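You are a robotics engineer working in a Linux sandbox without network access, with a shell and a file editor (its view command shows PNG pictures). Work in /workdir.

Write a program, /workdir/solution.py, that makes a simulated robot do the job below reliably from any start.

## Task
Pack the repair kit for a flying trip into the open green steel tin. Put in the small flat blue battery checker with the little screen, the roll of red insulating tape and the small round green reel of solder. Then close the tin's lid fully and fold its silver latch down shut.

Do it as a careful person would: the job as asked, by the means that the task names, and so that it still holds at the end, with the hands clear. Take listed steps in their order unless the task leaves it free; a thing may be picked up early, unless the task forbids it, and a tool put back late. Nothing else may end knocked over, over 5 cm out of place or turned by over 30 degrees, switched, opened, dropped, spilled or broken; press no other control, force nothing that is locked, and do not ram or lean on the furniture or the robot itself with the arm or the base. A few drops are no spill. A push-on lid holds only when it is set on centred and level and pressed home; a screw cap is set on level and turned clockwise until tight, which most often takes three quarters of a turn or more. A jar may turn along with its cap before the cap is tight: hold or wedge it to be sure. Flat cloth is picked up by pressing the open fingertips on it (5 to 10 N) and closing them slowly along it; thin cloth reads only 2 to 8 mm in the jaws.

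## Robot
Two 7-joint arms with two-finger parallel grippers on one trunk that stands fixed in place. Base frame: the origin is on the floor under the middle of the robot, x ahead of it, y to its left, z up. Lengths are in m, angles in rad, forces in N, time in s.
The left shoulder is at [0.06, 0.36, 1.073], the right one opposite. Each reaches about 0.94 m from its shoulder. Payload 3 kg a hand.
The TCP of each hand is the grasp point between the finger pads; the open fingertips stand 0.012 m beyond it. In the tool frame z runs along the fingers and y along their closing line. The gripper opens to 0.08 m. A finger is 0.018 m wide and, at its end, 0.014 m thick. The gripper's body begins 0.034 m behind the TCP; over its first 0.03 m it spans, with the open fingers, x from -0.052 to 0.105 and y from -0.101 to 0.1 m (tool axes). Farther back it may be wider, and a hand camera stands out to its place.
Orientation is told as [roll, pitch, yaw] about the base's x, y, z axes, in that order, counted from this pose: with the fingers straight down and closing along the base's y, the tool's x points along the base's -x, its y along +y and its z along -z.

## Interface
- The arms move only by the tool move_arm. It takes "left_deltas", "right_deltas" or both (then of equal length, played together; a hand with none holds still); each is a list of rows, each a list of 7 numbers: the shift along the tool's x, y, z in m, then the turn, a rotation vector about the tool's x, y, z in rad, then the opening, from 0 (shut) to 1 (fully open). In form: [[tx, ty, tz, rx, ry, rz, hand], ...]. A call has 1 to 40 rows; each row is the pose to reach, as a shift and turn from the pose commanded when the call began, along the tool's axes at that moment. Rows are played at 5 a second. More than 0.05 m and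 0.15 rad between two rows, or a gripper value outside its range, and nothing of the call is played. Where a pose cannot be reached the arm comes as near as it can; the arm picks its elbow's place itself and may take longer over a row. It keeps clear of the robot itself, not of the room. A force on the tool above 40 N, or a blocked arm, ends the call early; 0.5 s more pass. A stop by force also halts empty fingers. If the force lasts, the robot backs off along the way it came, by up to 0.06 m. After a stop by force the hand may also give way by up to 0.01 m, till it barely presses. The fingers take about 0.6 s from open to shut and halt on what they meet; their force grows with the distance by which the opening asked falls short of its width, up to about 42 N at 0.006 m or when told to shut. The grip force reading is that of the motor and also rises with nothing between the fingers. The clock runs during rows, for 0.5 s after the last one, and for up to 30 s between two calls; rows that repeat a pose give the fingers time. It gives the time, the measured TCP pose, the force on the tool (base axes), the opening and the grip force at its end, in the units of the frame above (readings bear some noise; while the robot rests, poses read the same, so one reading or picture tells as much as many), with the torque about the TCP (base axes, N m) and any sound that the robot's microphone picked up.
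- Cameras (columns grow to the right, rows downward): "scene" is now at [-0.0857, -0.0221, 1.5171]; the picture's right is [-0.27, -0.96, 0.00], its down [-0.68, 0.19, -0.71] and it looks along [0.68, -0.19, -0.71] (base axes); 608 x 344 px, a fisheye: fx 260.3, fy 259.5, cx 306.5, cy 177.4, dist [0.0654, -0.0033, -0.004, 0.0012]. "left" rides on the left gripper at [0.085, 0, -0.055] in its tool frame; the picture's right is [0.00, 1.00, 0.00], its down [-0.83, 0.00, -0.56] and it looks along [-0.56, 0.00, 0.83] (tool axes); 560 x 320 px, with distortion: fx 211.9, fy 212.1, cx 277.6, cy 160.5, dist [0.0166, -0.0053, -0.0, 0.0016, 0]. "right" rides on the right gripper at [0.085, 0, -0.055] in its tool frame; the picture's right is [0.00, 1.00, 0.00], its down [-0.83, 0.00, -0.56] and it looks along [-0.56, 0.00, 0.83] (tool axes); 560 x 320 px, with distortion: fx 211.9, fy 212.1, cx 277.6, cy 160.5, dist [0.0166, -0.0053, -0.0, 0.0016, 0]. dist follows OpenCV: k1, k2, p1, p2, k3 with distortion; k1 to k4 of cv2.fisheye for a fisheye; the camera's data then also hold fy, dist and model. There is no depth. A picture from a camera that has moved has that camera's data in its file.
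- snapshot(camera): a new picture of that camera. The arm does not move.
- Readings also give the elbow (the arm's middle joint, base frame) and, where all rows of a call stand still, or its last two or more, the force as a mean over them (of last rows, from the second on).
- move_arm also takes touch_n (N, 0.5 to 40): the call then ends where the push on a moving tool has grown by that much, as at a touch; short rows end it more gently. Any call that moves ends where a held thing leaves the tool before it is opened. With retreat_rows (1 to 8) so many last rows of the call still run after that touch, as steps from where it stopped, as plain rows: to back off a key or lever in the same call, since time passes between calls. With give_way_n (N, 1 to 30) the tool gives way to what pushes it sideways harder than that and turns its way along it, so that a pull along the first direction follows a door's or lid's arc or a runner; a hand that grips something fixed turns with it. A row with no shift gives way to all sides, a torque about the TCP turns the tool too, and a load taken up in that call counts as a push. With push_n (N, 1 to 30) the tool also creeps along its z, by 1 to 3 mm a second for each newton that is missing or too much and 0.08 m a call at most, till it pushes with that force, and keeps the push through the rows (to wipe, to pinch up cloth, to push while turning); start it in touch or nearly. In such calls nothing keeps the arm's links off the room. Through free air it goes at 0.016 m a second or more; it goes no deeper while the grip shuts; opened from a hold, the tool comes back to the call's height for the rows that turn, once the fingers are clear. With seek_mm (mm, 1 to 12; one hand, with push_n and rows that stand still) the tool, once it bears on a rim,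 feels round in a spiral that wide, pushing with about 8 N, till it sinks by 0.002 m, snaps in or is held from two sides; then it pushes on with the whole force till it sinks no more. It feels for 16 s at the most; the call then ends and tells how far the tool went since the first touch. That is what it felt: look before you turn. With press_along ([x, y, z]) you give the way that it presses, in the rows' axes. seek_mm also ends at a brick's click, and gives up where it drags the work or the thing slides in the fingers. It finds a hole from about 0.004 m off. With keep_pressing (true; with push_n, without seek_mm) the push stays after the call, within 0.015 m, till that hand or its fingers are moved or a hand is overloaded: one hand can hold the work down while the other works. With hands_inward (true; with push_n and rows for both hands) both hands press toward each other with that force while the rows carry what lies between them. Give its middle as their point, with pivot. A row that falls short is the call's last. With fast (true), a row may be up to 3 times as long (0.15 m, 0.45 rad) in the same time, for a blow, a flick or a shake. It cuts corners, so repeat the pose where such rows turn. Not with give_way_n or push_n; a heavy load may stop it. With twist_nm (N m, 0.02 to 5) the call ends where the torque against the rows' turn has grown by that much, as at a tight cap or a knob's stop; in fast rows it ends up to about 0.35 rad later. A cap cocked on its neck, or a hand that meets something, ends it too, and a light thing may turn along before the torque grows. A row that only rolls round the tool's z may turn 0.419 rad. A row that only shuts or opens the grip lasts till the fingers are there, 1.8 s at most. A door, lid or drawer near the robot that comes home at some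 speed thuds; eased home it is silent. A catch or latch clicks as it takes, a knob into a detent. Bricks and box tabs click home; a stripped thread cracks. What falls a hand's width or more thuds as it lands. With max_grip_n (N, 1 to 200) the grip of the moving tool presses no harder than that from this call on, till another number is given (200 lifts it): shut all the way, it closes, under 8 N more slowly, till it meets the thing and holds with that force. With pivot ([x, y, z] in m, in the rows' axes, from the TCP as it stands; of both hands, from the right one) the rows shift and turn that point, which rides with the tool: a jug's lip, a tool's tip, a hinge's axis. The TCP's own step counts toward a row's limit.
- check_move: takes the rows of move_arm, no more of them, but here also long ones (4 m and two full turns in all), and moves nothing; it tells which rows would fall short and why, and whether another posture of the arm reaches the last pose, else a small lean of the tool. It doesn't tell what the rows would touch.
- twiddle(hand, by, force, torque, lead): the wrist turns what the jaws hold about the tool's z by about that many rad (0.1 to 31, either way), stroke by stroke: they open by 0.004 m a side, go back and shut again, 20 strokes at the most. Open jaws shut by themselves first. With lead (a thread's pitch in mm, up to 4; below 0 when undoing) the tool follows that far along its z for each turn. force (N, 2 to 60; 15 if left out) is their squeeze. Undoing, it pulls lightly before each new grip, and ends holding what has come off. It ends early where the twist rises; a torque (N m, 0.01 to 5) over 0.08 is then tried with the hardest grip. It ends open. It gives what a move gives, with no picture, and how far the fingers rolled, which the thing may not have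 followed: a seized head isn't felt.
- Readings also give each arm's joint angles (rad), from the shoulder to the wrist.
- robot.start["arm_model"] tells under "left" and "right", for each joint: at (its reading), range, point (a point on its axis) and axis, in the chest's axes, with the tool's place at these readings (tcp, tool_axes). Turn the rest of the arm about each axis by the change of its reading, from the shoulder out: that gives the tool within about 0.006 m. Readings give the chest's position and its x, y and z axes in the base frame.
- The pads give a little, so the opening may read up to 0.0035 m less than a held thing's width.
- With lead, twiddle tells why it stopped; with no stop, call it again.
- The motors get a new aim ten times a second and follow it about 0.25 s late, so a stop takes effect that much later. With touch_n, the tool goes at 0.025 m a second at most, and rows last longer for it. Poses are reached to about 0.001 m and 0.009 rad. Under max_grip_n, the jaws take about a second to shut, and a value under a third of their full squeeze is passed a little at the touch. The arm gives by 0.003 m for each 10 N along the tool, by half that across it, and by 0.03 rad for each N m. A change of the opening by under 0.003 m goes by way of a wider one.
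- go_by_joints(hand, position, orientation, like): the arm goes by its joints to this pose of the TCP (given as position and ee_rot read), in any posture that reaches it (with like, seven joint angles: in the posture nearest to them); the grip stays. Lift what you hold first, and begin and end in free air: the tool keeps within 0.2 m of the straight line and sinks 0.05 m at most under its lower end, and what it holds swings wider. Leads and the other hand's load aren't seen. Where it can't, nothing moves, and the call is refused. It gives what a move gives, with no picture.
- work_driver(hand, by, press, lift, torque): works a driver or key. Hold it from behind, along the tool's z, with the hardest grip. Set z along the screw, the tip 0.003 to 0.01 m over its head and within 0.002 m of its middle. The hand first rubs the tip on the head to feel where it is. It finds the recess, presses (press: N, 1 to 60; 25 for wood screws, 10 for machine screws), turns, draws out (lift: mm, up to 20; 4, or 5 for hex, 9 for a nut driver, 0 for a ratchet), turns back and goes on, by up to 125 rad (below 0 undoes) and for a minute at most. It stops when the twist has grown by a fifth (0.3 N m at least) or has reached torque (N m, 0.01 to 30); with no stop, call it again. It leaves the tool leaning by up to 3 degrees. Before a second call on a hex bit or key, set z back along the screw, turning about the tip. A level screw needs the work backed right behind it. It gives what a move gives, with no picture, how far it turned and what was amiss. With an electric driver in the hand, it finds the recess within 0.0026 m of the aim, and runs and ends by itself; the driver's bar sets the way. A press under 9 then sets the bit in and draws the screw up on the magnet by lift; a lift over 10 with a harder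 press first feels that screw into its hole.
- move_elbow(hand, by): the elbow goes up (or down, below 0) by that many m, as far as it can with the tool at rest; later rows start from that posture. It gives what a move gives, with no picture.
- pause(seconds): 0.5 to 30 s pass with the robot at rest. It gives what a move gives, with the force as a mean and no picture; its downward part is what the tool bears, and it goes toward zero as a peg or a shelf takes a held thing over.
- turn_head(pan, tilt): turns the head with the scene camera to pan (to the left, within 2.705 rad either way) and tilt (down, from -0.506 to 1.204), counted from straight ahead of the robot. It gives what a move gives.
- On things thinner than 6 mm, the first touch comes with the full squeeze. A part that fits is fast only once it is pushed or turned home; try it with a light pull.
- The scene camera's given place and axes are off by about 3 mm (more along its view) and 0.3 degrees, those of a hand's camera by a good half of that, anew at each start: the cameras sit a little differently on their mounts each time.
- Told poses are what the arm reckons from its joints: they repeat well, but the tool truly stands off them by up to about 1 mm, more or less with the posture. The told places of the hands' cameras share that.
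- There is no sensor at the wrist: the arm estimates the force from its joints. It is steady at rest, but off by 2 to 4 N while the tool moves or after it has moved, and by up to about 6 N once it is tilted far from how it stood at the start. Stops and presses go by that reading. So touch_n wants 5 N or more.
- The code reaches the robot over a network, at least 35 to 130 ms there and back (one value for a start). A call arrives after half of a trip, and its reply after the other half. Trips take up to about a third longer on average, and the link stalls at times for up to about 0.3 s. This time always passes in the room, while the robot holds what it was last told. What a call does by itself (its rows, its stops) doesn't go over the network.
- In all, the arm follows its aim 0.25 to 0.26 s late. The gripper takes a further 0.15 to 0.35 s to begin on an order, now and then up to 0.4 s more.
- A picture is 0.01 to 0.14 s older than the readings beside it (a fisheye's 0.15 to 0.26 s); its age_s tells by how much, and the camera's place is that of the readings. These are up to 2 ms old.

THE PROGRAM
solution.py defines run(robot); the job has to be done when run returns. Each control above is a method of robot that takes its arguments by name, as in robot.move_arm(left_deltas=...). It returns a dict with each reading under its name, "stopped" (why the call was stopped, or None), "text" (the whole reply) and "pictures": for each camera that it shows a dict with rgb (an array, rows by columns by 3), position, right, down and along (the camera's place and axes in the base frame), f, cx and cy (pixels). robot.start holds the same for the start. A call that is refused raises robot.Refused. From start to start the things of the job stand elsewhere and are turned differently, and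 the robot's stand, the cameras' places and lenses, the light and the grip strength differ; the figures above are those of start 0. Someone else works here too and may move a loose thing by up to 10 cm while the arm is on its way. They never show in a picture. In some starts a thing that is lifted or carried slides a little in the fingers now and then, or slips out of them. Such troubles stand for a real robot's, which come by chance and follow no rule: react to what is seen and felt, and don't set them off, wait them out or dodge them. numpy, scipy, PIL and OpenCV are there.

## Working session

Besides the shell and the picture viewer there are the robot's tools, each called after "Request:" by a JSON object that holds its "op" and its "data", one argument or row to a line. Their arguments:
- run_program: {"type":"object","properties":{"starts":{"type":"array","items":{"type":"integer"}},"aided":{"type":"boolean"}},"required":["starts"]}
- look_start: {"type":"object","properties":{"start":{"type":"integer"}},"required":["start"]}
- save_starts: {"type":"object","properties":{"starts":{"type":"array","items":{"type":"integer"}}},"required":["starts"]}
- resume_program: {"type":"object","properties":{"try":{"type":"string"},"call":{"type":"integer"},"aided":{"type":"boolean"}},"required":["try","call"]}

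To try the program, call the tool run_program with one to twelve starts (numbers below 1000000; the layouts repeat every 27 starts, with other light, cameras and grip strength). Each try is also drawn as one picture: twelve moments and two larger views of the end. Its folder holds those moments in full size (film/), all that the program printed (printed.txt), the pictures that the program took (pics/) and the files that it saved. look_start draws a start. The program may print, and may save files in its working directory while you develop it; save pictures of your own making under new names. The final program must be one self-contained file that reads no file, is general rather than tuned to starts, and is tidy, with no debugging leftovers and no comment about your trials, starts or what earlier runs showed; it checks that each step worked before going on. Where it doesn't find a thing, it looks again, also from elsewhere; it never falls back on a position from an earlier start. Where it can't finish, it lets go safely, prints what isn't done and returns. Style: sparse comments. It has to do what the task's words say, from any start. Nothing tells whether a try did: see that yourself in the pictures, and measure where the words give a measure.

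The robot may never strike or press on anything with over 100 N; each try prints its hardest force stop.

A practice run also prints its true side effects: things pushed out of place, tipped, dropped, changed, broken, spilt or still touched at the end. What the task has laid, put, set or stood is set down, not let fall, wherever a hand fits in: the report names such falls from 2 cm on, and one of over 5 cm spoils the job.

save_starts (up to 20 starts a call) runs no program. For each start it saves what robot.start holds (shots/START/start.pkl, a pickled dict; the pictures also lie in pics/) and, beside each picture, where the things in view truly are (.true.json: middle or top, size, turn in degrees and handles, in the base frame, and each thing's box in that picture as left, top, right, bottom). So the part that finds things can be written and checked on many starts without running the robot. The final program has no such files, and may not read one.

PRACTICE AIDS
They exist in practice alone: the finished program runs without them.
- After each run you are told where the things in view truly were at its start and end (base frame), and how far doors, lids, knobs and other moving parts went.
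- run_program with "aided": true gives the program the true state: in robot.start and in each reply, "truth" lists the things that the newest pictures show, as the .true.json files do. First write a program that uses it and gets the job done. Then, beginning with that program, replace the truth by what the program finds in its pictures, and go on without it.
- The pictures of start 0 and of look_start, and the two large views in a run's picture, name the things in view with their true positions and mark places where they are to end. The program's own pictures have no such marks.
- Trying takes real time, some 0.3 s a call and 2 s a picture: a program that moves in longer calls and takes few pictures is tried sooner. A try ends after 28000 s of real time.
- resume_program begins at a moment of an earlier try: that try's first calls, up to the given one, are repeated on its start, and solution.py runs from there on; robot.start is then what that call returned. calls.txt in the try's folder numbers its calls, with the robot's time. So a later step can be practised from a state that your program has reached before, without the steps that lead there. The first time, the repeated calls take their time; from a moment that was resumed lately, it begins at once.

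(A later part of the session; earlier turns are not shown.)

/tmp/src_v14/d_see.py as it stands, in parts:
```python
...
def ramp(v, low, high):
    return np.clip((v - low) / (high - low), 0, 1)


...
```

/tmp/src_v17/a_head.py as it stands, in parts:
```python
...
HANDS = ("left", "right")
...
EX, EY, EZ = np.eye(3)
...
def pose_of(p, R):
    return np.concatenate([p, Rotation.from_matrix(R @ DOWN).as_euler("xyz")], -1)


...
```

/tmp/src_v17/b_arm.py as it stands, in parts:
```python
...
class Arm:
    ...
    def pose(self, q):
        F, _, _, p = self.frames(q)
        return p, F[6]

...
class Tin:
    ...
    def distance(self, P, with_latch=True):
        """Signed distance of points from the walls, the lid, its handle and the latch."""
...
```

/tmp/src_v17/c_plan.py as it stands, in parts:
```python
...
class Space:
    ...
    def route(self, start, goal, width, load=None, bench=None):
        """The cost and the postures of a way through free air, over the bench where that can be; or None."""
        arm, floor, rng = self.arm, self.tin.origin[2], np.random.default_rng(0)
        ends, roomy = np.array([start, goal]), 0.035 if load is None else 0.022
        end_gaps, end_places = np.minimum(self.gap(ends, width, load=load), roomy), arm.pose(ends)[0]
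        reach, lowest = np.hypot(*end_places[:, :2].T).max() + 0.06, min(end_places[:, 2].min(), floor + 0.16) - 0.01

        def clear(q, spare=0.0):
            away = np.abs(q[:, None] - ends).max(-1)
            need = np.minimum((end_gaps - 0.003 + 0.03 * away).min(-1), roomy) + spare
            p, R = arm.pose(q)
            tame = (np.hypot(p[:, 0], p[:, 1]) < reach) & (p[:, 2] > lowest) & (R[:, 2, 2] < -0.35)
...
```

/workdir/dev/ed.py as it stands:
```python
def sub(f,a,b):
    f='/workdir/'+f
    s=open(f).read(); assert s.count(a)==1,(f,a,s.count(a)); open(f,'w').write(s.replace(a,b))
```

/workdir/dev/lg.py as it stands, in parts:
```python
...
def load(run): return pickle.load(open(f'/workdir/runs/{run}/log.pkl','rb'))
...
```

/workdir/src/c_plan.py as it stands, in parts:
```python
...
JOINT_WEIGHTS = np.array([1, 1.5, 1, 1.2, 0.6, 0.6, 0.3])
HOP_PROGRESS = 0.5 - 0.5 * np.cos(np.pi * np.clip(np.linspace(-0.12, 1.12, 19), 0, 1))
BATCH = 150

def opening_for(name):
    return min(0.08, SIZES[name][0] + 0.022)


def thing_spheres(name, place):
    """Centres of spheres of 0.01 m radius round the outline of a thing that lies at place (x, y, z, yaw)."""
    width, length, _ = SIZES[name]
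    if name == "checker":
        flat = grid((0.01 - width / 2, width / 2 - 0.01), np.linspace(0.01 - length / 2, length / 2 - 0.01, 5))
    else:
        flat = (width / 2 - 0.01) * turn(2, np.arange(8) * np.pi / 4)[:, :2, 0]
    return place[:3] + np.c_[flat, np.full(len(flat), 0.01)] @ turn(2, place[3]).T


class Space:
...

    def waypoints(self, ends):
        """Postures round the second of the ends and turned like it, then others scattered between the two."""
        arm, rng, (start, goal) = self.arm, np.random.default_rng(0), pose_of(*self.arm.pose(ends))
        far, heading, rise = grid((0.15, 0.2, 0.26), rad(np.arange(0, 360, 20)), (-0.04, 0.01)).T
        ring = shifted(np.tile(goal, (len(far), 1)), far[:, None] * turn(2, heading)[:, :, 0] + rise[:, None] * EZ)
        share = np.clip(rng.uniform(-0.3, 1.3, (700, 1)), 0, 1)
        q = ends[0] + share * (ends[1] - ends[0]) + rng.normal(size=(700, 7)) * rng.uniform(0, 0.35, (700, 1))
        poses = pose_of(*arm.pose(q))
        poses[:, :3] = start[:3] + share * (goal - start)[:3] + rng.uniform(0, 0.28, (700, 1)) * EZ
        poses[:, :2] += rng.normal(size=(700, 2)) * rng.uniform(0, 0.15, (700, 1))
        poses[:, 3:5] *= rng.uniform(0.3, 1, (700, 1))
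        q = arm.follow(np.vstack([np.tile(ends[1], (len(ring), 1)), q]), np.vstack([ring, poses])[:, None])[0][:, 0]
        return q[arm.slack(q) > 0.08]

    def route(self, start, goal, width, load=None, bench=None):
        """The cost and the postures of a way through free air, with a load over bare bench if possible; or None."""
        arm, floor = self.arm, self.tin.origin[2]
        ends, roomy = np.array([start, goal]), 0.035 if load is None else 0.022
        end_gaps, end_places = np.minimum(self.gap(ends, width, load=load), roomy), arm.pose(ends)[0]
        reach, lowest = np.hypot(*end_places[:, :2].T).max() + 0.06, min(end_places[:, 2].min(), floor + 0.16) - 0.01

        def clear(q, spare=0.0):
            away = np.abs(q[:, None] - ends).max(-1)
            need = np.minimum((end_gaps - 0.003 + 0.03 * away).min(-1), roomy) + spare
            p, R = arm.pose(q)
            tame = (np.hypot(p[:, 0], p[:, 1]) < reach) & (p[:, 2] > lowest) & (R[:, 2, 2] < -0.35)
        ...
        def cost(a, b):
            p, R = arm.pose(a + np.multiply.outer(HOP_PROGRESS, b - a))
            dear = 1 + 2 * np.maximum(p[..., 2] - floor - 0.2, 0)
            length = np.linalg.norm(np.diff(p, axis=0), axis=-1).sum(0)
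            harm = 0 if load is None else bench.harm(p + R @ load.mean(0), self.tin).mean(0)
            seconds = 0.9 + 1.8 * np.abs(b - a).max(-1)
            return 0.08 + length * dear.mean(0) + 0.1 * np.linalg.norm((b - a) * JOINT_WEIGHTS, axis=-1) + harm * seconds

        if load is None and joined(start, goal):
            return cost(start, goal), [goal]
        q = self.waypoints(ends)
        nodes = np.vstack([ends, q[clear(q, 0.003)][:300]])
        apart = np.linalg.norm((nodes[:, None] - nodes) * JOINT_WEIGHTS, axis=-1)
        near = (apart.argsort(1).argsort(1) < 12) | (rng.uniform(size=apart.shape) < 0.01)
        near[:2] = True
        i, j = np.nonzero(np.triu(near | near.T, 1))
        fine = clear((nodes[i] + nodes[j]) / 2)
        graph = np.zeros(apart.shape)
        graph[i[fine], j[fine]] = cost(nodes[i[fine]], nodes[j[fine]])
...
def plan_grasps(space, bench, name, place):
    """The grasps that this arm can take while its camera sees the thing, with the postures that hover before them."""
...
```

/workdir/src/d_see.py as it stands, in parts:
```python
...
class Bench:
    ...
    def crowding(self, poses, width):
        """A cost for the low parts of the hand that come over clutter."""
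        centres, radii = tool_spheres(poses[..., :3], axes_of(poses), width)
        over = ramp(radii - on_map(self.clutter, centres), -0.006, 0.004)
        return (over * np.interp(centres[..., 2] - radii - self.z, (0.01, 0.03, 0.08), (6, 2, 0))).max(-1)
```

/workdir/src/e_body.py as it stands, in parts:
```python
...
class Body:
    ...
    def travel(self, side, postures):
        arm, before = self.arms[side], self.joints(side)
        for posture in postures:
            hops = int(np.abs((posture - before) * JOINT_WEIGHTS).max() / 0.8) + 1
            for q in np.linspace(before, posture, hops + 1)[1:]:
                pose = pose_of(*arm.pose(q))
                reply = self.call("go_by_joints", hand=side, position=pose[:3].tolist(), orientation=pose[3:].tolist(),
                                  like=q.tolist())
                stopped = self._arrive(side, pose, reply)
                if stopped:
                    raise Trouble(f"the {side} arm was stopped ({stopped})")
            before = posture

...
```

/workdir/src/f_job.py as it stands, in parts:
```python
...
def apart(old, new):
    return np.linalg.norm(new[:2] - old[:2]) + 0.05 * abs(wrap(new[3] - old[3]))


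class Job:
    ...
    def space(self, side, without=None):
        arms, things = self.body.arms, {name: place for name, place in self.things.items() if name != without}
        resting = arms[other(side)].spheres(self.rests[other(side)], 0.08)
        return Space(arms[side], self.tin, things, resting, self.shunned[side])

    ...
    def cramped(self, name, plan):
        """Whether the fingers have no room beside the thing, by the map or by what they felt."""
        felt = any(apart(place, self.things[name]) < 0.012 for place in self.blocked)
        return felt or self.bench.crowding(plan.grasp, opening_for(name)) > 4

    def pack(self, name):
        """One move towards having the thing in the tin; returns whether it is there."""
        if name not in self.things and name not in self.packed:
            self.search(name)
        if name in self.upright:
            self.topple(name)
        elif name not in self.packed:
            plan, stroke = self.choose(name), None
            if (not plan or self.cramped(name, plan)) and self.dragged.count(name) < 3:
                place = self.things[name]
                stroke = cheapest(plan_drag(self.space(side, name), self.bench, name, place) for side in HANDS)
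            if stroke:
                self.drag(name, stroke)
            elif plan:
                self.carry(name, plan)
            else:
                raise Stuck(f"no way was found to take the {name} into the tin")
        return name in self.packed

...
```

```bash
cd /workdir && python3 - <<'E'
exec(open('dev/ed.py').read())
C='src/c_plan.py'
sub(C,'def waypoints(self, ends):','def waypoints(self, ends, rng):')
sub(C,'arm, rng, (start, goal) = self.arm, np.random.default_rng(0), pose_of(*self.arm.pose(ends))','arm, (start, goal) = self.arm, pose_of(*self.arm.pose(ends))')
sub(C,'        arm, floor = self.arm, self.tin.origin[2]\n        ends, roomy','        arm, floor, rng = self.arm, self.tin.origin[2], np.random.default_rng(0)\n        ends, roomy')
sub(C,'self.waypoints(ends)','self.waypoints(ends, rng)')
E
export OMP_NUM_THREADS=1; (timeout 560 python3 dev/harm_test.py new $(seq 0 13) > /tmp/h1.txt 2>&1 & timeout 560 python3 dev/harm_test.py new $(seq 14 26) > /tmp/h2.txt 2>&1; wait); cat /tmp/h1.txt /tmp/h2.txt
```

```text
 0 | c l f=20 T=9 rim=0.2 e=0.0 h=4 | t r f=16 T=5 rim=0.1 e=0.0 h=3 | r r f=3 T=4 rim=0.2 e=0.0 h=2 | 12s
 1 | c r f=22 T=3 rim=0.2 e=0.0 h=2 | t r f=16 T=4 rim=0.2 e=0.0 h=2 | r r f=3 T=3 rim=0.3 e=0.0 h=2 | 19s
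 2 | c l f=21 T=6 rim=0.2 e=0.0 h=3 | t r f=16 T=3 rim=0.2 e=0.0 h=2 | r r f=3 T=4 rim=0.2 e=0.0 h=2 | 14s
 3 | c l f=20 T=11 rim=0.3 e=0.0 h=6 | t l f=16 T=3 rim=0.1 e=0.0 h=2 | r l f=3 T=5 rim=0.2 e=0.0 h=2 | 12s
 4 | c l f=22 T=6 rim=0.1 e=0.0 h=4 | t r f=16 T=3 rim=0.1 e=0.0 h=2 | r r f=3 T=3 rim=0.1 e=0.0 h=2 | 17s
 5 | c l f=21 T=6 rim=0.2 e=0.0 h=4 | t r f=16 T=3 rim=0.1 e=0.0 h=2 | r r f=3 T=3 rim=0.1 e=0.0 h=2 | 16s
 6 | c l f=22 T=4 rim=0.1 e=0.0 h=2 | t r f=16 T=5 rim=0.1 e=0.0 h=3 | r r f=3 T=6 rim=0.1 e=0.0 h=4 | 12s
 7 | c l f=22 T=4 rim=0.1 e=0.0 h=2 | t r f=16 T=5 rim=0.1 e=0.0 h=3 | r r f=3 T=7 rim=0.2 e=0.0 h=4 | 12s
 8 | c Rl f=2 T=3 rim=0.0 e=0.0 h=1 r f=30 T=5 rim=0.2 e=0.0 h=3 | t r f=16 T=3 rim=0.1 e=0.0 h=2 | r r f=3 T=4 rim=0.2 e=0.0 h=2 | 22s
 9 | c l f=27 T=7 rim=0.2 e=0.0 h=4 | t r f=16 T=4 rim=0.3 e=0.0 h=2 | r r f=3 T=3 rim=0.3 e=0.0 h=2 | 10s
10 | c l f=20 T=12 rim=0.2 e=0.0 h=4 | t r f=16 T=3 rim=0.1 e=0.0 h=2 | r r f=3 T=2 rim=0.1 e=0.0 h=2 | 12s
11 | c l f=20 T=6 rim=0.2 e=0.0 h=3 | t r f=16 T=5 rim=0.1 e=0.0 h=3 | r r f=3 T=5 rim=0.2 e=0.0 h=3 | 19s
12 | c l f=22 T=6 rim=0.2 e=0.0 h=2 | t r f=16 T=7 rim=0.1 e=0.0 h=4 | r r f=3 T=5 rim=0.2 e=0.0 h=3 | 15s
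13 | c l f=22 T=7 rim=0.1 e=0.0 h=2 | t r f=16 T=6 rim=0.1 e=0.0 h=4 | r r f=3 T=4 rim=0.2 e=0.0 h=2 | 10s
mean [4.89 0.16 0.   2.7 ] 43
14 | c l f=19 T=7 rim=0.3 e=0.0 h=4 | t r f=16 T=3 rim=0.1 e=0.0 h=2 | r r f=3 T=3 rim=0.1 e=0.0 h=2 | 16s
15 | c l f=22 T=8 rim=0.2 e=0.0 h=5 | t r f=16 T=3 rim=0.2 e=0.0 h=2 | r r f=3 T=3 rim=0.1 e=0.0 h=2 | 14s
16 | c l f=22 T=6 rim=0.3 e=0.0 h=4 | t r f=16 T=5 rim=0.2 e=0.0 h=3 | r r f=8 T=6 rim=0.1 e=0.0 h=4 | 12s
17 | c l f=26 T=9 rim=0.1 e=0.0 h=3 | t Rr f=2 T=1 rim=0.0 e=0.0 h=1 l f=28 T=3 rim=0.2 e=0.0 h=2 | r l f=3 T=10 rim=0.2 e=0.0 h=3 | 29s
18 | c l f=22 T=8 rim=0.2 e=0.0 h=4 | t r f=16 T=4 rim=0.2 e=0.0 h=2 | r r f=3 T=3 rim=0.1 e=0.0 h=2 | 11s
19 | c l f=29 T=10 rim=0.2 e=0.0 h=3 | t r f=16 T=3 rim=0.2 e=0.0 h=2 | r r f=3 T=3 rim=0.1 e=0.0 h=2 | 13s
20 | c l f=32 T=3 rim=0.3 e=0.0 h=2 | t l f=28 T=9 rim=0.2 e=0.9 h=5 | r Rr f=2 T=7 rim=0.4 e=0.0 h=4 l f=12 T=4 rim=0.2 e=0.0 h=2 | 18s
21 | c l f=21 T=8 rim=1.3 e=0.0 h=4 | t r f=16 T=3 rim=0.1 e=0.0 h=2 | r r f=3 T=3 rim=0.2 e=0.0 h=2 | 15s
22 | c r f=31 T=11 rim=0.2 e=0.0 h=6 | t r f=16 T=4 rim=0.1 e=0.0 h=2 | r r f=3 T=4 rim=0.1 e=0.0 h=2 | 9s
23 | c l f=20 T=13 rim=0.1 e=0.0 h=5 | t r f=16 T=3 rim=0.2 e=0.0 h=2 | r r f=3 T=5 rim=0.1 e=0.0 h=2 | 9s
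24 | c l f=22 T=6 rim=0.2 e=0.0 h=3 | t l f=16 T=8 rim=0.5 e=0.0 h=4 | r Rr f=2 T=8 rim=0.4 e=0.0 h=3 l f=3 T=4 rim=0.2 e=0.0 h=3 | 18s
25 | c l f=19 T=8 rim=0.1 e=0.0 h=3 | t r f=16 T=7 rim=0.1 e=0.0 h=4 | r r f=3 T=7 rim=0.1 e=0.0 h=3 | 13s
26 | c l f=22 T=7 rim=0.2 e=0.0 h=3 | t l f=16 T=7 rim=0.4 e=0.0 h=4 | r l f=3 T=7 rim=0.3 e=0.0 h=4 | 10s
mean [5.85 0.22 0.02 3.  ] 42
```

```bash
cd /workdir && python3 - <<'E'
exec(open('dev/ed.py').read())
C,D,F,B,E='src/c_plan.py','src/d_see.py','src/f_job.py','src/b_arm.py','src/e_body.py'
sub(C,'HOP_PROGRESS = 0.5 - 0.5 * np.cos(np.pi * np.clip(np.linspace(-0.12, 1.12, 19), 0, 1))\n','')
sub(C,'''def thing_spheres(name, place):''','''def hops_between(a, b):
    """In how many calls the arm goes from one posture to another."""
    return (np.abs((b - a) * JOINT_WEIGHTS).max(-1) / 0.8).astype(int) + 1


def in_motion(a, b):
    """The postures on the way from a to b at even times, and about how long that takes."""
    hops = hops_between(a, b)
    done, part = np.divmod(np.multiply.outer(np.linspace(0, 1, 23), hops), 1)
    share = (done + np.sin(np.pi / 2 * ramp(part, 0.12, 0.85)) ** 2) / hops
    return a + share[..., None] * (b - a), 0.9 * hops + 1.8 * np.abs(b - a).max(-1)


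def thing_spheres(name, place):''')
sub(C,'''            p, R = arm.pose(a + np.multiply.outer(HOP_PROGRESS, b - a))
            dear = 1 + 2 * np.maximum(p[..., 2] - floor - 0.2, 0)
            length = np.linalg.norm(np.diff(p, axis=0), axis=-1).sum(0)
            harm = 0 if load is None else bench.harm(p + R @ load.mean(0), self.tin).mean(0)
            seconds = 0.9 + 1.8 * np.abs(b - a).max(-1)
            return 0.08 + length * dear.mean(0) + 0.1 * np.linalg.norm((b - a) * JOINT_WEIGHTS, axis=-1) + harm * seconds
''','''            q, seconds = in_motion(a, b)
            p, R = arm.pose(q)
            dear = 1 + 2 * np.maximum(p[..., 2] - floor - 0.2, 0)
            length = np.linalg.norm(np.diff(p, axis=0), axis=-1).sum(0)
            risk = 0 if load is None else seconds * bench.harm(p + R @ load.mean(0), self.tin).mean(0)
            return 0.08 + risk + length * dear.mean(0) + 0.1 * np.linalg.norm((b - a) * JOINT_WEIGHTS, axis=-1)
''')
sub(E,'''            hops = int(np.abs((posture - before) * JOINT_WEIGHTS).max() / 0.8) + 1
            for q in np.linspace(before, posture, hops + 1)[1:]:''','''            for q in np.linspace(before, posture, hops_between(before, posture) + 1)[1:]:''')
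sub(F,'''        """Whether the fingers have no room beside the thing, by the map or by what they felt."""
        felt = any(apart(place, self.things[name]) < 0.012 for place in self.blocked)
        return felt or self.bench.crowding(plan.grasp, opening_for(name)) > 4
''','''        """Whether the hand has no room beside the thing, by the map or by what the fingers felt."""
        place = self.things[name]
        if not plan:
            grasps = [plan_grasps(self.space(side, name), self.bench, name, place)[0] for side in HANDS]
            return self.tin.distance(place[:3] + 0.02 * EZ) < 0.13 or max(map(len, grasps)) < 100
        felt = any(apart(place, other) < 0.012 for other in self.blocked)
        return felt or self.bench.crowding(plan.grasp, opening_for(name)) > 4
''')
sub(F,'if (not plan or self.cramped(name, plan)) and self.dragged.count(name) < 3:','if self.dragged.count(name) < 3 and self.cramped(name, plan):')
sub(F,'any(apart(place, other) < 0.012 for other in self.blocked)','any(apart(place, there) < 0.012 for there in self.blocked)')
E
export OMP_NUM_THREADS=1; (timeout 560 python3 dev/harm_test.py new 21 17 3 > /tmp/h1.txt 2>&1 & timeout 560 python3 dev/harm_test.py new 20 24 26 > /tmp/h2.txt 2>&1; wait); cat /tmp/h1.txt /tmp/h2.txt; dev/mk.sh dev; awk 'length>120{print FILENAME": "FNR": "length}' src/*.py
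```

```text
21 | c l f=21 T=8 rim=0.2 e=0.0 h=4 | t r f=16 T=3 rim=0.1 e=0.0 h=2 | r r f=3 T=3 rim=0.2 e=0.0 h=2 | 11s
17 | c l f=26 T=9 rim=0.2 e=0.0 h=3 | t Rr f=2 T=1 rim=0.0 e=0.0 h=1 l f=28 T=3 rim=0.2 e=0.0 h=2 | r l f=3 T=10 rim=0.2 e=0.0 h=3 | 21s
 3 | c l f=20 T=11 rim=0.3 e=0.0 h=6 | t l f=16 T=3 rim=0.1 e=0.0 h=2 | r l f=3 T=5 rim=0.2 e=0.0 h=2 | 10s
mean [5.66 0.16 0.   2.7 ] 10
20 | c l f=32 T=4 rim=0.2 e=0.0 h=2 | t l f=28 T=8 rim=0.3 e=1.0 h=4 | r Rr f=2 T=5 rim=0.3 e=0.0 h=3 l f=12 T=4 rim=0.2 e=0.0 h=2 | 23s
24 | c l f=22 T=6 rim=0.2 e=0.0 h=3 | t l f=16 T=5 rim=0.4 e=0.0 h=2 | r Rr f=2 T=8 rim=0.4 e=0.0 h=3 l f=3 T=4 rim=0.2 e=0.0 h=3 | 25s
26 | c l f=22 T=7 rim=0.2 e=0.0 h=3 | t l f=16 T=9 rim=0.1 e=0.0 h=5 | r l f=3 T=7 rim=0.2 e=0.0 h=4 | 11s
mean [6.17 0.24 0.09 3.09] 11
465:            while chain[-1] != 1:
1966 solution.py
```

```bash
cd /workdir && python3 - <<'E'
exec(open('dev/ed.py').read())
F='src/f_job.py'
sub(F,'''        """Whether the hand has no room beside the thing, by the map or by what the fingers felt."""
        place = self.things[name]
        if not plan:
            grasps = [plan_grasps(self.space(side, name), self.bench, name, place)[0] for side in HANDS]
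            return self.tin.distance(place[:3] + 0.02 * EZ) < 0.13 or max(map(len, grasps)) < 100
        felt = any(apart(place, there) < 0.012 for there in self.blocked)
''','''        """Whether the fingers have no room beside the thing, by the map or by what they felt."""
        felt = any(apart(place, self.things[name]) < 0.012 for place in self.blocked)
''')
sub(F,'if self.dragged.count(name) < 3 and self.cramped(name, plan):','if (not plan or self.cramped(name, plan)) and self.dragged.count(name) < 3:')
E
dev/mk.sh dev
```

```text
465:            while chain[-1] != 1:
1962 solution.py
```

Request:
{"op": "run_program", "data": {
  "starts": [223,233,25,218,222,225,226,227,229,230,231,232]
}}

```text
start 223: the program ran to its end; ended at 334 s after 205 calls; force stops 0; side effects: solder reel on the floor; picture: runs/023_start223/film.png
truly, at the start (base frame, m): pack checker middle [0.741, 0.358, 0.913], turned 73.0 degrees; steel battery tin middle [0.669, 0.006, 0.967], turned -173.0 degrees; insulating tape middle [0.705, -0.375, 0.909], turned 20.0 degrees; solder reel middle [0.615, -0.203, 0.911], turned -58.0 degrees; battery tin lid middle [0.678, -0.073, 1.104], turned to 98.0 degrees (shut 0.0, open 98.0); battery tin latch middle [0.681, -0.096, 1.191], turned to 100.0 degrees (shut 0.0, open 100.0)
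truly, at the end (base frame, m): steel battery tin middle [0.669, 0.006, 0.967], turned -173.0 degrees; insulating tape middle [0.667, 0.011, 0.939], turned 47.0 degrees; solder reel middle [0.436, -0.369, 0.011], turned -140.0 degrees; battery tin lid middle [0.678, -0.073, 1.104], turned to 98.0 degrees (shut 0.0, open 98.0); battery tin latch middle [0.681, -0.096, 1.191], turned to 100.0 degrees (shut 0.0, open 100.0)
truly, parts that move: battery tin lid turns from 0 (shut) to 98 (open) degrees: 98 at the start, 98 to 98 on the way, 98 at the end; battery tin latch turns from 0 (shut) to 100 (open) degrees: 100 at the start, 100 to 100 on the way, 100 at the end; case clip turns from 0 (shut) to 90 (open) degrees: -0 at the start, -0 to -0 on the way, -0 at the end; kitchen scale tare button slides from 0 (shut) to 2 (open) mm: -0 at the start, -0 to -0 on the way, -0 at the end; key ring turns from -5 (shut) to 150 (open) degrees: -0.5 at the start, -0.5 to -0.5 on the way, -0.5 at the end; second drone motor turns from 0 (shut) to 360 (open) degrees: -0 at the start, -0 to -0 on the way, -0 at the end; second drone motor turns from 0 (shut) to 360 (open) degrees: -0 at the start, -0 to -0 on the way, -0 at the end; second drone motor turns from 0 (shut) to 360 (open) degrees: -0 at the start, -0 to -0 on the way, -0 at the end
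Trouble: the right arm was stopped (stopped (right hand): the held thing left the tool; the commanded pose is now the measured one).
Stuck: the reel was not found.
Stuck: the reel was not found.
Not done: the reel is not in the tin; the lid is not shut; the latch is not folded shut.

start 233: the program ran to its end; ended at 264 s after 126 calls; force stops 0; side effects: none; picture: runs/023_start233/film.png
truly, at the start (base frame, m): pack checker middle [0.624, 0.367, 0.913], turned 94.0 degrees; steel battery tin middle [0.632, 0.113, 0.967], turned 87.0 degrees; insulating tape middle [0.764, -0.322, 0.909], turned 90.0 degrees; solder reel middle [0.772, -0.113, 0.911], turned -107.0 degrees; battery tin lid middle [0.552, 0.116, 1.104], turned to 98.0 degrees (shut 0.0, open 98.0); battery tin latch middle [0.53, 0.118, 1.191], turned to 100.0 degrees (shut 0.0, open 100.0)
truly, at the end (base frame, m): steel battery tin middle [0.631, 0.114, 0.967], turned 87.0 degrees; battery tin lid middle [0.63, 0.114, 1.038], turned to -0.0 degrees (shut 0.0, open 98.0); battery tin latch middle [0.7, 0.11, 1.011], turned to 0.1 degrees (shut 0.0, open 100.0)
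truly, parts that move: battery tin lid turns from 0 (shut) to 98 (open) degrees: 98 at the start, -0 to 98 on the way, -0 at the end; battery tin latch turns from 0 (shut) to 100 (open) degrees: 100 at the start, 0.1 to 100 on the way, 0.1 at the end; case clip turns from 0 (shut) to 90 (open) degrees: -0 at the start, -0 to -0 on the way, -0 at the end; key ring turns from -5 (shut) to 150 (open) degrees: -0.5 at the start, -0.5 to -0.5 on the way, -0.5 at the end; second drone motor turns from 0 (shut) to 360 (open) degrees: -0 at the start, -0 to -0 on the way, -0 at the end; second drone motor turns from 0 (shut) to 360 (open) degrees: -0 at the start, -0 to -0 on the way, -0 at the end; second drone motor turns from 0 (shut) to 360 (open) degrees: -0 at the start, -0 to -0 on the way, -0 at the end; second drone motor turns from 0 (shut) to 360 (open) degrees: -0 at the start, -0 to -0 on the way, -0 at the end
Trouble: the checker slipped out over the tin.
The kit is packed and the tin is latched.

start 25: the program ran to its end; ended at 221 s after 119 calls; force stops 0; side effects: pack checker was let fall 2 cm into its place; picture: runs/023_start25/film.png
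truly, at the start (base frame, m): pack checker middle [0.715, 0.333, 0.913], turned -128.0 degrees; steel battery tin middle [0.706, 0.014, 0.967], turned -137.0 degrees; insulating tape middle [0.601, -0.438, 0.909], turned 83.0 degrees; solder reel middle [0.785, -0.166, 0.911], turned -134.0 degrees; battery tin lid middle [0.76, -0.044, 1.104], turned to 98.0 degrees (shut 0.0, open 98.0); battery tin latch middle [0.775, -0.061, 1.191], turned to 100.0 degrees (shut 0.0, open 100.0)
truly, at the end (base frame, m): steel battery tin middle [0.706, 0.019, 0.967], turned -138.0 degrees; battery tin lid middle [0.707, 0.018, 1.038], turned to -0.0 degrees (shut 0.0, open 98.0); battery tin latch middle [0.66, 0.07, 1.011], turned to 0.1 degrees (shut 0.0, open 100.0)
truly, parts that move: battery tin lid turns from 0 (shut) to 98 (open) degrees: 98 at the start, -0 to 98 on the way, -0 at the end; battery tin latch turns from 0 (shut) to 100 (open) degrees: 100 at the start, 0.1 to 100 on the way, 0.1 at the end; case clip turns from 0 (shut) to 90 (open) degrees: -0 at the start, -0 to -0 on the way, -0 at the end; key ring turns from -5 (shut) to 150 (open) degrees: -0.5 at the start, -0.5 to -0.5 on the way, -0.5 at the end; kitchen scale tare button slides from 0 (shut) to 2 (open) mm: -0 at the start, -0 to -0 on the way, -0 at the end; heat-shrink case lid turns from 0 (shut) to 100 (open) degrees: -0 at the start, -0 to -0 on the way, -0 at the end; second drone motor turns from 0 (shut) to 360 (open) degrees: -0 at the start, -0 to -0 on the way, -0 at the end; second drone motor turns from 0 (shut) to 360 (open) degrees: -0 at the start, -0 to -0 on the way, -0 at the end
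Trouble: the checker is not to be seen where it was.
The kit is packed and the tin is latched.

start 218: the program ran to its end; ended at 178 s after 92 calls; force stops 0; side effects: none; picture: runs/023_start218/film.png
truly, at the start (base frame, m): pack checker middle [0.662, 0.306, 0.913], turned 172.0 degrees; steel battery tin middle [0.66, -0.042, 0.967], turned 11.0 degrees; insulating tape middle [0.563, -0.214, 0.909], turned 107.0 degrees; solder reel middle [0.59, -0.305, 0.911], turned -30.0 degrees; battery tin lid middle [0.645, 0.036, 1.104], turned to 98.0 degrees (shut 0.0, open 98.0); battery tin latch middle [0.641, 0.059, 1.191], turned to 100.0 degrees (shut 0.0, open 100.0)
truly, at the end (base frame, m): pack checker middle [0.66, -0.05, 0.917], turned -169.0 degrees; steel battery tin middle [0.659, -0.043, 0.967], turned 10.0 degrees; battery tin lid middle [0.659, -0.042, 1.038], turned to -0.0 degrees (shut 0.0, open 98.0); battery tin latch middle [0.671, -0.111, 1.011], turned to 0.1 degrees (shut 0.0, open 100.0)
truly, parts that move: battery tin lid turns from 0 (shut) to 98 (open) degrees: 98 at the start, -0 to 98 on the way, -0 at the end; battery tin latch turns from 0 (shut) to 100 (open) degrees: 100 at the start, 0.1 to 100 on the way, 0.1 at the end; case clip turns from 0 (shut) to 90 (open) degrees: -0 at the start, -0 to -0 on the way, -0 at the end; kitchen scale tare button slides from 0 (shut) to 2 (open) mm: -0 at the start, -0 to -0 on the way, -0 at the end; key ring turns from -5 (shut) to 150 (open) degrees: -0.5 at the start, -0.5 to -0.5 on the way, -0.5 at the end; second drone motor turns from 0 (shut) to 360 (open) degrees: -0 at the start, -0 to -0 on the way, -0 at the end; second drone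 motor turns from 0 (shut) to 360 (open) degrees: -0 at the start, -0 to -0 on the way, -0 at the end; second drone motor turns from 0 (shut) to 360 (open) degrees: -0 at the start, -0 to -0 on the way, -0 at the end
The kit is packed and the tin is latched.

start 222: the program ran to its end; ended at 192 s after 101 calls; force stops 0; side effects: none; picture: runs/023_start222/film.png
truly, at the start (base frame, m): pack checker middle [0.771, 0.351, 0.913], turned -149.0 degrees; steel battery tin middle [0.656, 0.028, 0.967], turned -113.0 degrees; insulating tape middle [0.722, -0.248, 0.909], turned -22.0 degrees; solder reel middle [0.689, -0.37, 0.911], turned -178.0 degrees; battery tin lid middle [0.73, -0.003, 1.104], turned to 98.0 degrees (shut 0.0, open 98.0); battery tin latch middle [0.75, -0.012, 1.191], turned to 100.0 degrees (shut 0.0, open 100.0)
truly, at the end (base frame, m): steel battery tin middle [0.654, 0.025, 0.967], turned -113.0 degrees; battery tin lid middle [0.655, 0.024, 1.038], turned to -0.0 degrees (shut 0.0, open 98.0); battery tin latch middle [0.59, 0.051, 1.011], turned to -0.0 degrees (shut 0.0, open 100.0)
truly, parts that move: battery tin lid turns from 0 (shut) to 98 (open) degrees: 98 at the start, -0 to 98 on the way, -0 at the end; battery tin latch turns from 0 (shut) to 100 (open) degrees: 100 at the start, -0 to 100 on the way, -0 at the end; case clip turns from 0 (shut) to 90 (open) degrees: -0 at the start, -0 to -0 on the way, -0 at the end; kitchen scale tare button slides from 0 (shut) to 2 (open) mm: -0 at the start, -0 to -0 on the way, -0 at the end; second drone motor turns from 0 (shut) to 360 (open) degrees: -0 at the start, -0 to -0 on the way, -0 at the end; second drone motor turns from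 0 (shut) to 360 (open) degrees: -0 at the start, -0 to -0 on the way, -0 at the end; second drone motor turns from 0 (shut) to 360 (open) degrees: -0 at the start, -0 to -0 on the way, -0 at the end; second drone motor turns from 0 (shut) to 360 (open) degrees: -0 at the start, -0 to -0 on the way, -0 at the end
The kit is packed and the tin is latched.

start 225: the program ran to its end; ended at 239 s after 120 calls; force stops 0; side effects: pack checker was let fall 3 cm into its place; picture: runs/023_start225/film.png
truly, at the start (base frame, m): pack checker middle [0.754, 0.331, 0.913], turned 160.0 degrees; steel battery tin middle [0.723, 0.073, 0.967], turned -8.0 degrees; insulating tape middle [0.606, -0.271, 0.909], turned 155.0 degrees; solder reel middle [0.711, -0.106, 0.911], turned 179.0 degrees; battery tin lid middle [0.734, 0.152, 1.104], turned to 98.0 degrees (shut 0.0, open 98.0); battery tin latch middle [0.737, 0.174, 1.191], turned to 100.0 degrees (shut 0.0, open 100.0)
truly, at the end (base frame, m): steel battery tin middle [0.722, 0.073, 0.967], turned -8.0 degrees; battery tin lid middle [0.723, 0.074, 1.038], turned to -0.0 degrees (shut 0.0, open 98.0); battery tin latch middle [0.713, 0.004, 1.011], turned to 0.1 degrees (shut 0.0, open 100.0)
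truly, parts that move: battery tin lid turns from 0 (shut) to 98 (open) degrees: 98 at the start, -0 to 98 on the way, -0 at the end; battery tin latch turns from 0 (shut) to 100 (open) degrees: 100 at the start, 0.1 to 100 on the way, 0.1 at the end; case clip turns from 0 (shut) to 90 (open) degrees: -0 at the start, -0 to -0 on the way, -0 at the end; kitchen scale tare button slides from 0 (shut) to 2 (open) mm: -0 at the start, -0 to -0 on the way, -0 at the end; key ring turns from -5 (shut) to 150 (open) degrees: -0.5 at the start, -0.5 to -0.5 on the way, -0.5 at the end; heat-shrink case lid turns from 0 (shut) to 100 (open) degrees: -0 at the start, -0 to -0 on the way, -0 at the end; second drone motor turns from 0 (shut) to 360 (open) degrees: -0 at the start, -0 to -0 on the way, -0 at the end; second drone motor turns from 0 (shut) to 360 (open) degrees: -0 at the start, -0 to -0 on the way, -0 at the end
Trouble: the left hand was stopped (stopped in row 6 (left hand): the held thing left the tool; the commanded pose is now the measured one).
The kit is packed and the tin is latched.

start 226: the program ran to its end; ended at 186 s after 97 calls; force stops 0; side effects: none; picture: runs/023_start226/film.png
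truly, at the start (base frame, m): pack checker middle [0.583, 0.175, 0.913], turned 116.0 degrees; steel battery tin middle [0.615, -0.09, 0.967], turned -12.0 degrees; insulating tape middle [0.705, -0.245, 0.909], turned -2.0 degrees; solder reel middle [0.605, -0.418, 0.911], turned -69.0 degrees; battery tin lid middle [0.633, -0.012, 1.104], turned to 98.0 degrees (shut 0.0, open 98.0); battery tin latch middle [0.637, 0.01, 1.191], turned to 100.0 degrees (shut 0.0, open 100.0)
truly, at the end (base frame, m): pack checker middle [0.612, -0.099, 0.917], turned -13.0 degrees; steel battery tin middle [0.614, -0.09, 0.967], turned -13.0 degrees; insulating tape middle [0.611, -0.1, 0.938], turned 13.0 degrees; battery tin lid middle [0.614, -0.089, 1.038], turned to -0.0 degrees (shut 0.0, open 98.0); battery tin latch middle [0.598, -0.157, 1.011], turned to 0.1 degrees (shut 0.0, open 100.0)
truly, parts that move: battery tin lid turns from 0 (shut) to 98 (open) degrees: 98 at the start, -0 to 98 on the way, -0 at the end; battery tin latch turns from 0 (shut) to 100 (open) degrees: 100 at the start, 0.1 to 100 on the way, 0.1 at the end; case clip turns from 0 (shut) to 90 (open) degrees: -0 at the start, -0 to -0 on the way, -0 at the end; second drone motor turns from 0 (shut) to 360 (open) degrees: -0 at the start, -0 to -0 on the way, -0 at the end; second drone motor turns from 0 (shut) to 360 (open) degrees: -0 at the start, -0 to -0 on the way, -0 at the end; second drone motor turns from 0 (shut) to 360 (open) degrees: -0 at the start, -0 to -0 on the way, -0 at the end; second drone motor turns from 0 (shut) to 360 (open) degrees: -0 at the start, -0 to -0 on the way, -0 at the end; kitchen scale tare button slides from 0 (shut) to 2 (open) mm: -0 at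 the start, -0 to -0 on the way, -0 at the end
The kit is packed and the tin is latched.

start 227: the program ran to its end; ended at 376 s after 186 calls; force stops 0; side effects: none; picture: runs/023_start227/film.png
truly, at the start (base frame, m): pack checker middle [0.574, 0.248, 0.913], turned 27.0 degrees; steel battery tin middle [0.629, 0.028, 0.967], turned -111.0 degrees; insulating tape middle [0.672, -0.29, 0.909], turned 48.0 degrees; solder reel middle [0.72, -0.19, 0.911], turned 49.0 degrees; battery tin lid middle [0.704, -0.001, 1.104], turned to 98.0 degrees (shut 0.0, open 98.0); battery tin latch middle [0.725, -0.009, 1.191], turned to 100.0 degrees (shut 0.0, open 100.0)
truly, at the end (base frame, m): steel battery tin middle [0.628, 0.026, 0.967], turned -111.0 degrees; battery tin lid middle [0.629, 0.026, 1.038], turned to -0.0 degrees (shut 0.0, open 98.0); battery tin latch middle [0.563, 0.051, 1.011], turned to -0.0 degrees (shut 0.0, open 100.0)
truly, parts that move: battery tin lid turns from 0 (shut) to 98 (open) degrees: 98 at the start, -0 to 98 on the way, -0 at the end; battery tin latch turns from 0 (shut) to 100 (open) degrees: 100 at the start, -0 to 100 on the way, -0 at the end; case clip turns from 0 (shut) to 90 (open) degrees: -0 at the start, -0 to -0 on the way, -0 at the end; kitchen scale tare button slides from 0 (shut) to 2 (open) mm: -0 at the start, -0 to -0 on the way, -0 at the end; second drone motor turns from 0 (shut) to 360 (open) degrees: -0 at the start, -0 to -0 on the way, -0 at the end; second drone motor turns from 0 (shut) to 360 (open) degrees: -0 at the start, -0 to -0 on the way, -0 at the end; second drone motor turns from 0 (shut) to 360 (open) degrees: -0 at the start, -0 to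 -0 on the way, -0 at the end; second drone motor turns from 0 (shut) to 360 (open) degrees: -0 at the start, -0 to -0 on the way, -0 at the end
Trouble: the checker was not gripped squarely.
Trouble: the checker was not gripped squarely.
Trouble: the checker was not gripped squarely.
Trouble: the checker was not gripped squarely.
Trouble: the checker was not gripped squarely.
Trouble: the checker was not gripped squarely.
The kit is packed and the tin is latched.

start 229: the program ran to its end; ended at 229 s after 118 calls; force stops 0; side effects: none; picture: runs/023_start229/film.png
truly, at the start (base frame, m): pack checker middle [0.724, 0.337, 0.913], turned 80.0 degrees; steel battery tin middle [0.715, 0.022, 0.967], turned -139.0 degrees; insulating tape middle [0.68, -0.476, 0.909], turned -90.0 degrees; solder reel middle [0.706, -0.397, 0.911], turned -104.0 degrees; battery tin lid middle [0.767, -0.038, 1.104], turned to 98.0 degrees (shut 0.0, open 98.0); battery tin latch middle [0.782, -0.055, 1.191], turned to 100.0 degrees (shut 0.0, open 100.0)
truly, at the end (base frame, m): steel battery tin middle [0.714, 0.022, 0.967], turned -138.0 degrees; battery tin lid middle [0.715, 0.021, 1.038], turned to -0.0 degrees (shut 0.0, open 98.0); battery tin latch middle [0.668, 0.074, 1.011], turned to 0.1 degrees (shut 0.0, open 100.0)
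truly, parts that move: battery tin lid turns from 0 (shut) to 98 (open) degrees: 98 at the start, -0 to 98 on the way, -0 at the end; battery tin latch turns from 0 (shut) to 100 (open) degrees: 100 at the start, 0.1 to 100 on the way, 0.1 at the end; case clip turns from 0 (shut) to 90 (open) degrees: -0 at the start, -0 to -0 on the way, -0 at the end; key ring turns from -5 (shut) to 150 (open) degrees: -0.5 at the start, -0.5 to -0.5 on the way, -0.5 at the end; kitchen scale tare button slides from 0 (shut) to 2 (open) mm: -0 at the start, -0 to -0 on the way, -0 at the end; second drone motor turns from 0 (shut) to 360 (open) degrees: -0 at the start, -0 to -0 on the way, -0 at the end; second drone motor turns from 0 (shut) to 360 (open) degrees: -0 at the start, -0 to -0 on the way, -0 at the end; second drone motor turns from 0 (shut) to 360 (open) degrees: -0 at the start, -0 to -0 on the way, -0 at the end
Trouble: the left arm was stopped (stopped (left hand): the held thing left the tool; the commanded pose is now the measured one).
The kit is packed and the tin is latched.

start 230: the program ran to its end; ended at 187 s after 95 calls; force stops 0; side effects: none; picture: runs/023_start230/film.png
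truly, at the start (base frame, m): pack checker middle [0.648, 0.197, 0.913], turned -119.0 degrees; steel battery tin middle [0.663, -0.085, 0.967], turned -66.0 degrees; insulating tape middle [0.665, -0.446, 0.909], turned -68.0 degrees; solder reel middle [0.762, -0.379, 0.911], turned 43.0 degrees; battery tin lid middle [0.736, -0.053, 1.104], turned to 98.0 degrees (shut 0.0, open 98.0); battery tin latch middle [0.757, -0.044, 1.191], turned to 100.0 degrees (shut 0.0, open 100.0)
truly, at the end (base frame, m): steel battery tin middle [0.663, -0.087, 0.967], turned -66.0 degrees; battery tin lid middle [0.664, -0.087, 1.038], turned to -0.0 degrees (shut 0.0, open 98.0); battery tin latch middle [0.6, -0.115, 1.011], turned to 0.1 degrees (shut 0.0, open 100.0)
truly, parts that move: battery tin lid turns from 0 (shut) to 98 (open) degrees: 98 at the start, -0 to 98 on the way, -0 at the end; battery tin latch turns from 0 (shut) to 100 (open) degrees: 100 at the start, 0.1 to 100 on the way, 0.1 at the end; case clip turns from 0 (shut) to 90 (open) degrees: -0 at the start, -0 to -0 on the way, -0 at the end; second drone motor turns from 0 (shut) to 360 (open) degrees: -0 at the start, -0 to -0 on the way, -0 at the end; second drone motor turns from 0 (shut) to 360 (open) degrees: -0 at the start, -0 to -0 on the way, -0 at the end; second drone motor turns from 0 (shut) to 360 (open) degrees: -0 at the start, -0 to -0 on the way, -0 at the end; second drone motor turns from 0 (shut) to 360 (open) degrees: -0 at the start, -0 to -0 on the way, -0 at the end; second drone motor turns from 0 (shut) to 360 (open) degrees: -0 at the start, -0 to -0 on the way, -0 at the end
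The kit is packed and the tin is latched.

start 231: the program ran to its end; ended at 190 s after 101 calls; force stops 0; side effects: none; picture: runs/023_start231/film.png
truly, at the start (base frame, m): pack checker middle [0.687, 0.398, 0.913], turned 36.0 degrees; steel battery tin middle [0.653, -0.029, 0.967], turned -74.0 degrees; insulating tape middle [0.701, -0.303, 0.909], turned -18.0 degrees; solder reel middle [0.789, -0.36, 0.911], turned -31.0 degrees; battery tin lid middle [0.73, -0.007, 1.104], turned to 98.0 degrees (shut 0.0, open 98.0); battery tin latch middle [0.752, -0.001, 1.191], turned to 100.0 degrees (shut 0.0, open 100.0)
truly, at the end (base frame, m): steel battery tin middle [0.654, -0.034, 0.967], turned -73.0 degrees; battery tin lid middle [0.655, -0.033, 1.038], turned to -0.0 degrees (shut 0.0, open 98.0); battery tin latch middle [0.588, -0.054, 1.011], turned to -0.0 degrees (shut 0.0, open 100.0)
truly, parts that move: battery tin lid turns from 0 (shut) to 98 (open) degrees: 98 at the start, -0 to 98 on the way, -0 at the end; battery tin latch turns from 0 (shut) to 100 (open) degrees: 100 at the start, -0 to 100 on the way, -0 at the end; case clip turns from 0 (shut) to 90 (open) degrees: -0 at the start, -0 to -0 on the way, -0 at the end; key ring turns from -5 (shut) to 150 (open) degrees: -0.5 at the start, -0.5 to -0.5 on the way, -0.5 at the end; second drone motor turns from 0 (shut) to 360 (open) degrees: -0 at the start, -0 to -0 on the way, -0 at the end; second drone motor turns from 0 (shut) to 360 (open) degrees: -0 at the start, -0 to -0 on the way, -0 at the end; second drone motor turns from 0 (shut) to 360 (open) degrees: -0 at the start, -0 to -0 on the way, -0 at the end; second drone motor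 turns from 0 (shut) to 360 (open) degrees: -0 at the start, -0 to -0 on the way, -0 at the end
The kit is packed and the tin is latched.

start 232: the program ran to its end; ended at 219 s after 112 calls; force stops 0; side effects: none; picture: runs/023_start232/film.png
truly, at the start (base frame, m): pack checker middle [0.63, 0.272, 0.913], turned -154.0 degrees; steel battery tin middle [0.683, -0.12, 0.967], turned -164.0 degrees; insulating tape middle [0.758, -0.369, 0.909], turned -97.0 degrees; solder reel middle [0.722, -0.275, 0.911], turned 134.0 degrees; battery tin lid middle [0.706, -0.197, 1.104], turned to 98.0 degrees (shut 0.0, open 98.0); battery tin latch middle [0.712, -0.218, 1.191], turned to 100.0 degrees (shut 0.0, open 100.0)
truly, at the end (base frame, m): steel battery tin middle [0.683, -0.12, 0.967], turned -163.0 degrees; battery tin lid middle [0.683, -0.121, 1.038], turned to -0.0 degrees (shut 0.0, open 98.0); battery tin latch middle [0.663, -0.054, 1.011], turned to 0.1 degrees (shut 0.0, open 100.0)
truly, parts that move: battery tin lid turns from 0 (shut) to 98 (open) degrees: 98 at the start, -0 to 98 on the way, -0 at the end; battery tin latch turns from 0 (shut) to 100 (open) degrees: 100 at the start, 0.1 to 100 on the way, 0.1 at the end; case clip turns from 0 (shut) to 90 (open) degrees: -0 at the start, -0 to -0 on the way, -0 at the end; second drone motor turns from 0 (shut) to 360 (open) degrees: -0 at the start, -0 to -0 on the way, -0 at the end; key ring turns from -5 (shut) to 150 (open) degrees: -0.5 at the start, -0.5 to -0.5 on the way, -0.5 at the end; second drone motor turns from 0 (shut) to 360 (open) degrees: -0 at the start, -0 to -0 on the way, -0 at the end; second drone motor turns from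 0 (shut) to 360 (open) degrees: -0 at the start, -0 to -0 on the way, -0 at the end; second drone motor turns from 0 (shut) to 360 (open) degrees: -0 at the start, -0 to -0 on the way, -0 at the end
Trouble: the checker is not to be seen where it was.
The kit is packed and the tin is latched.
```

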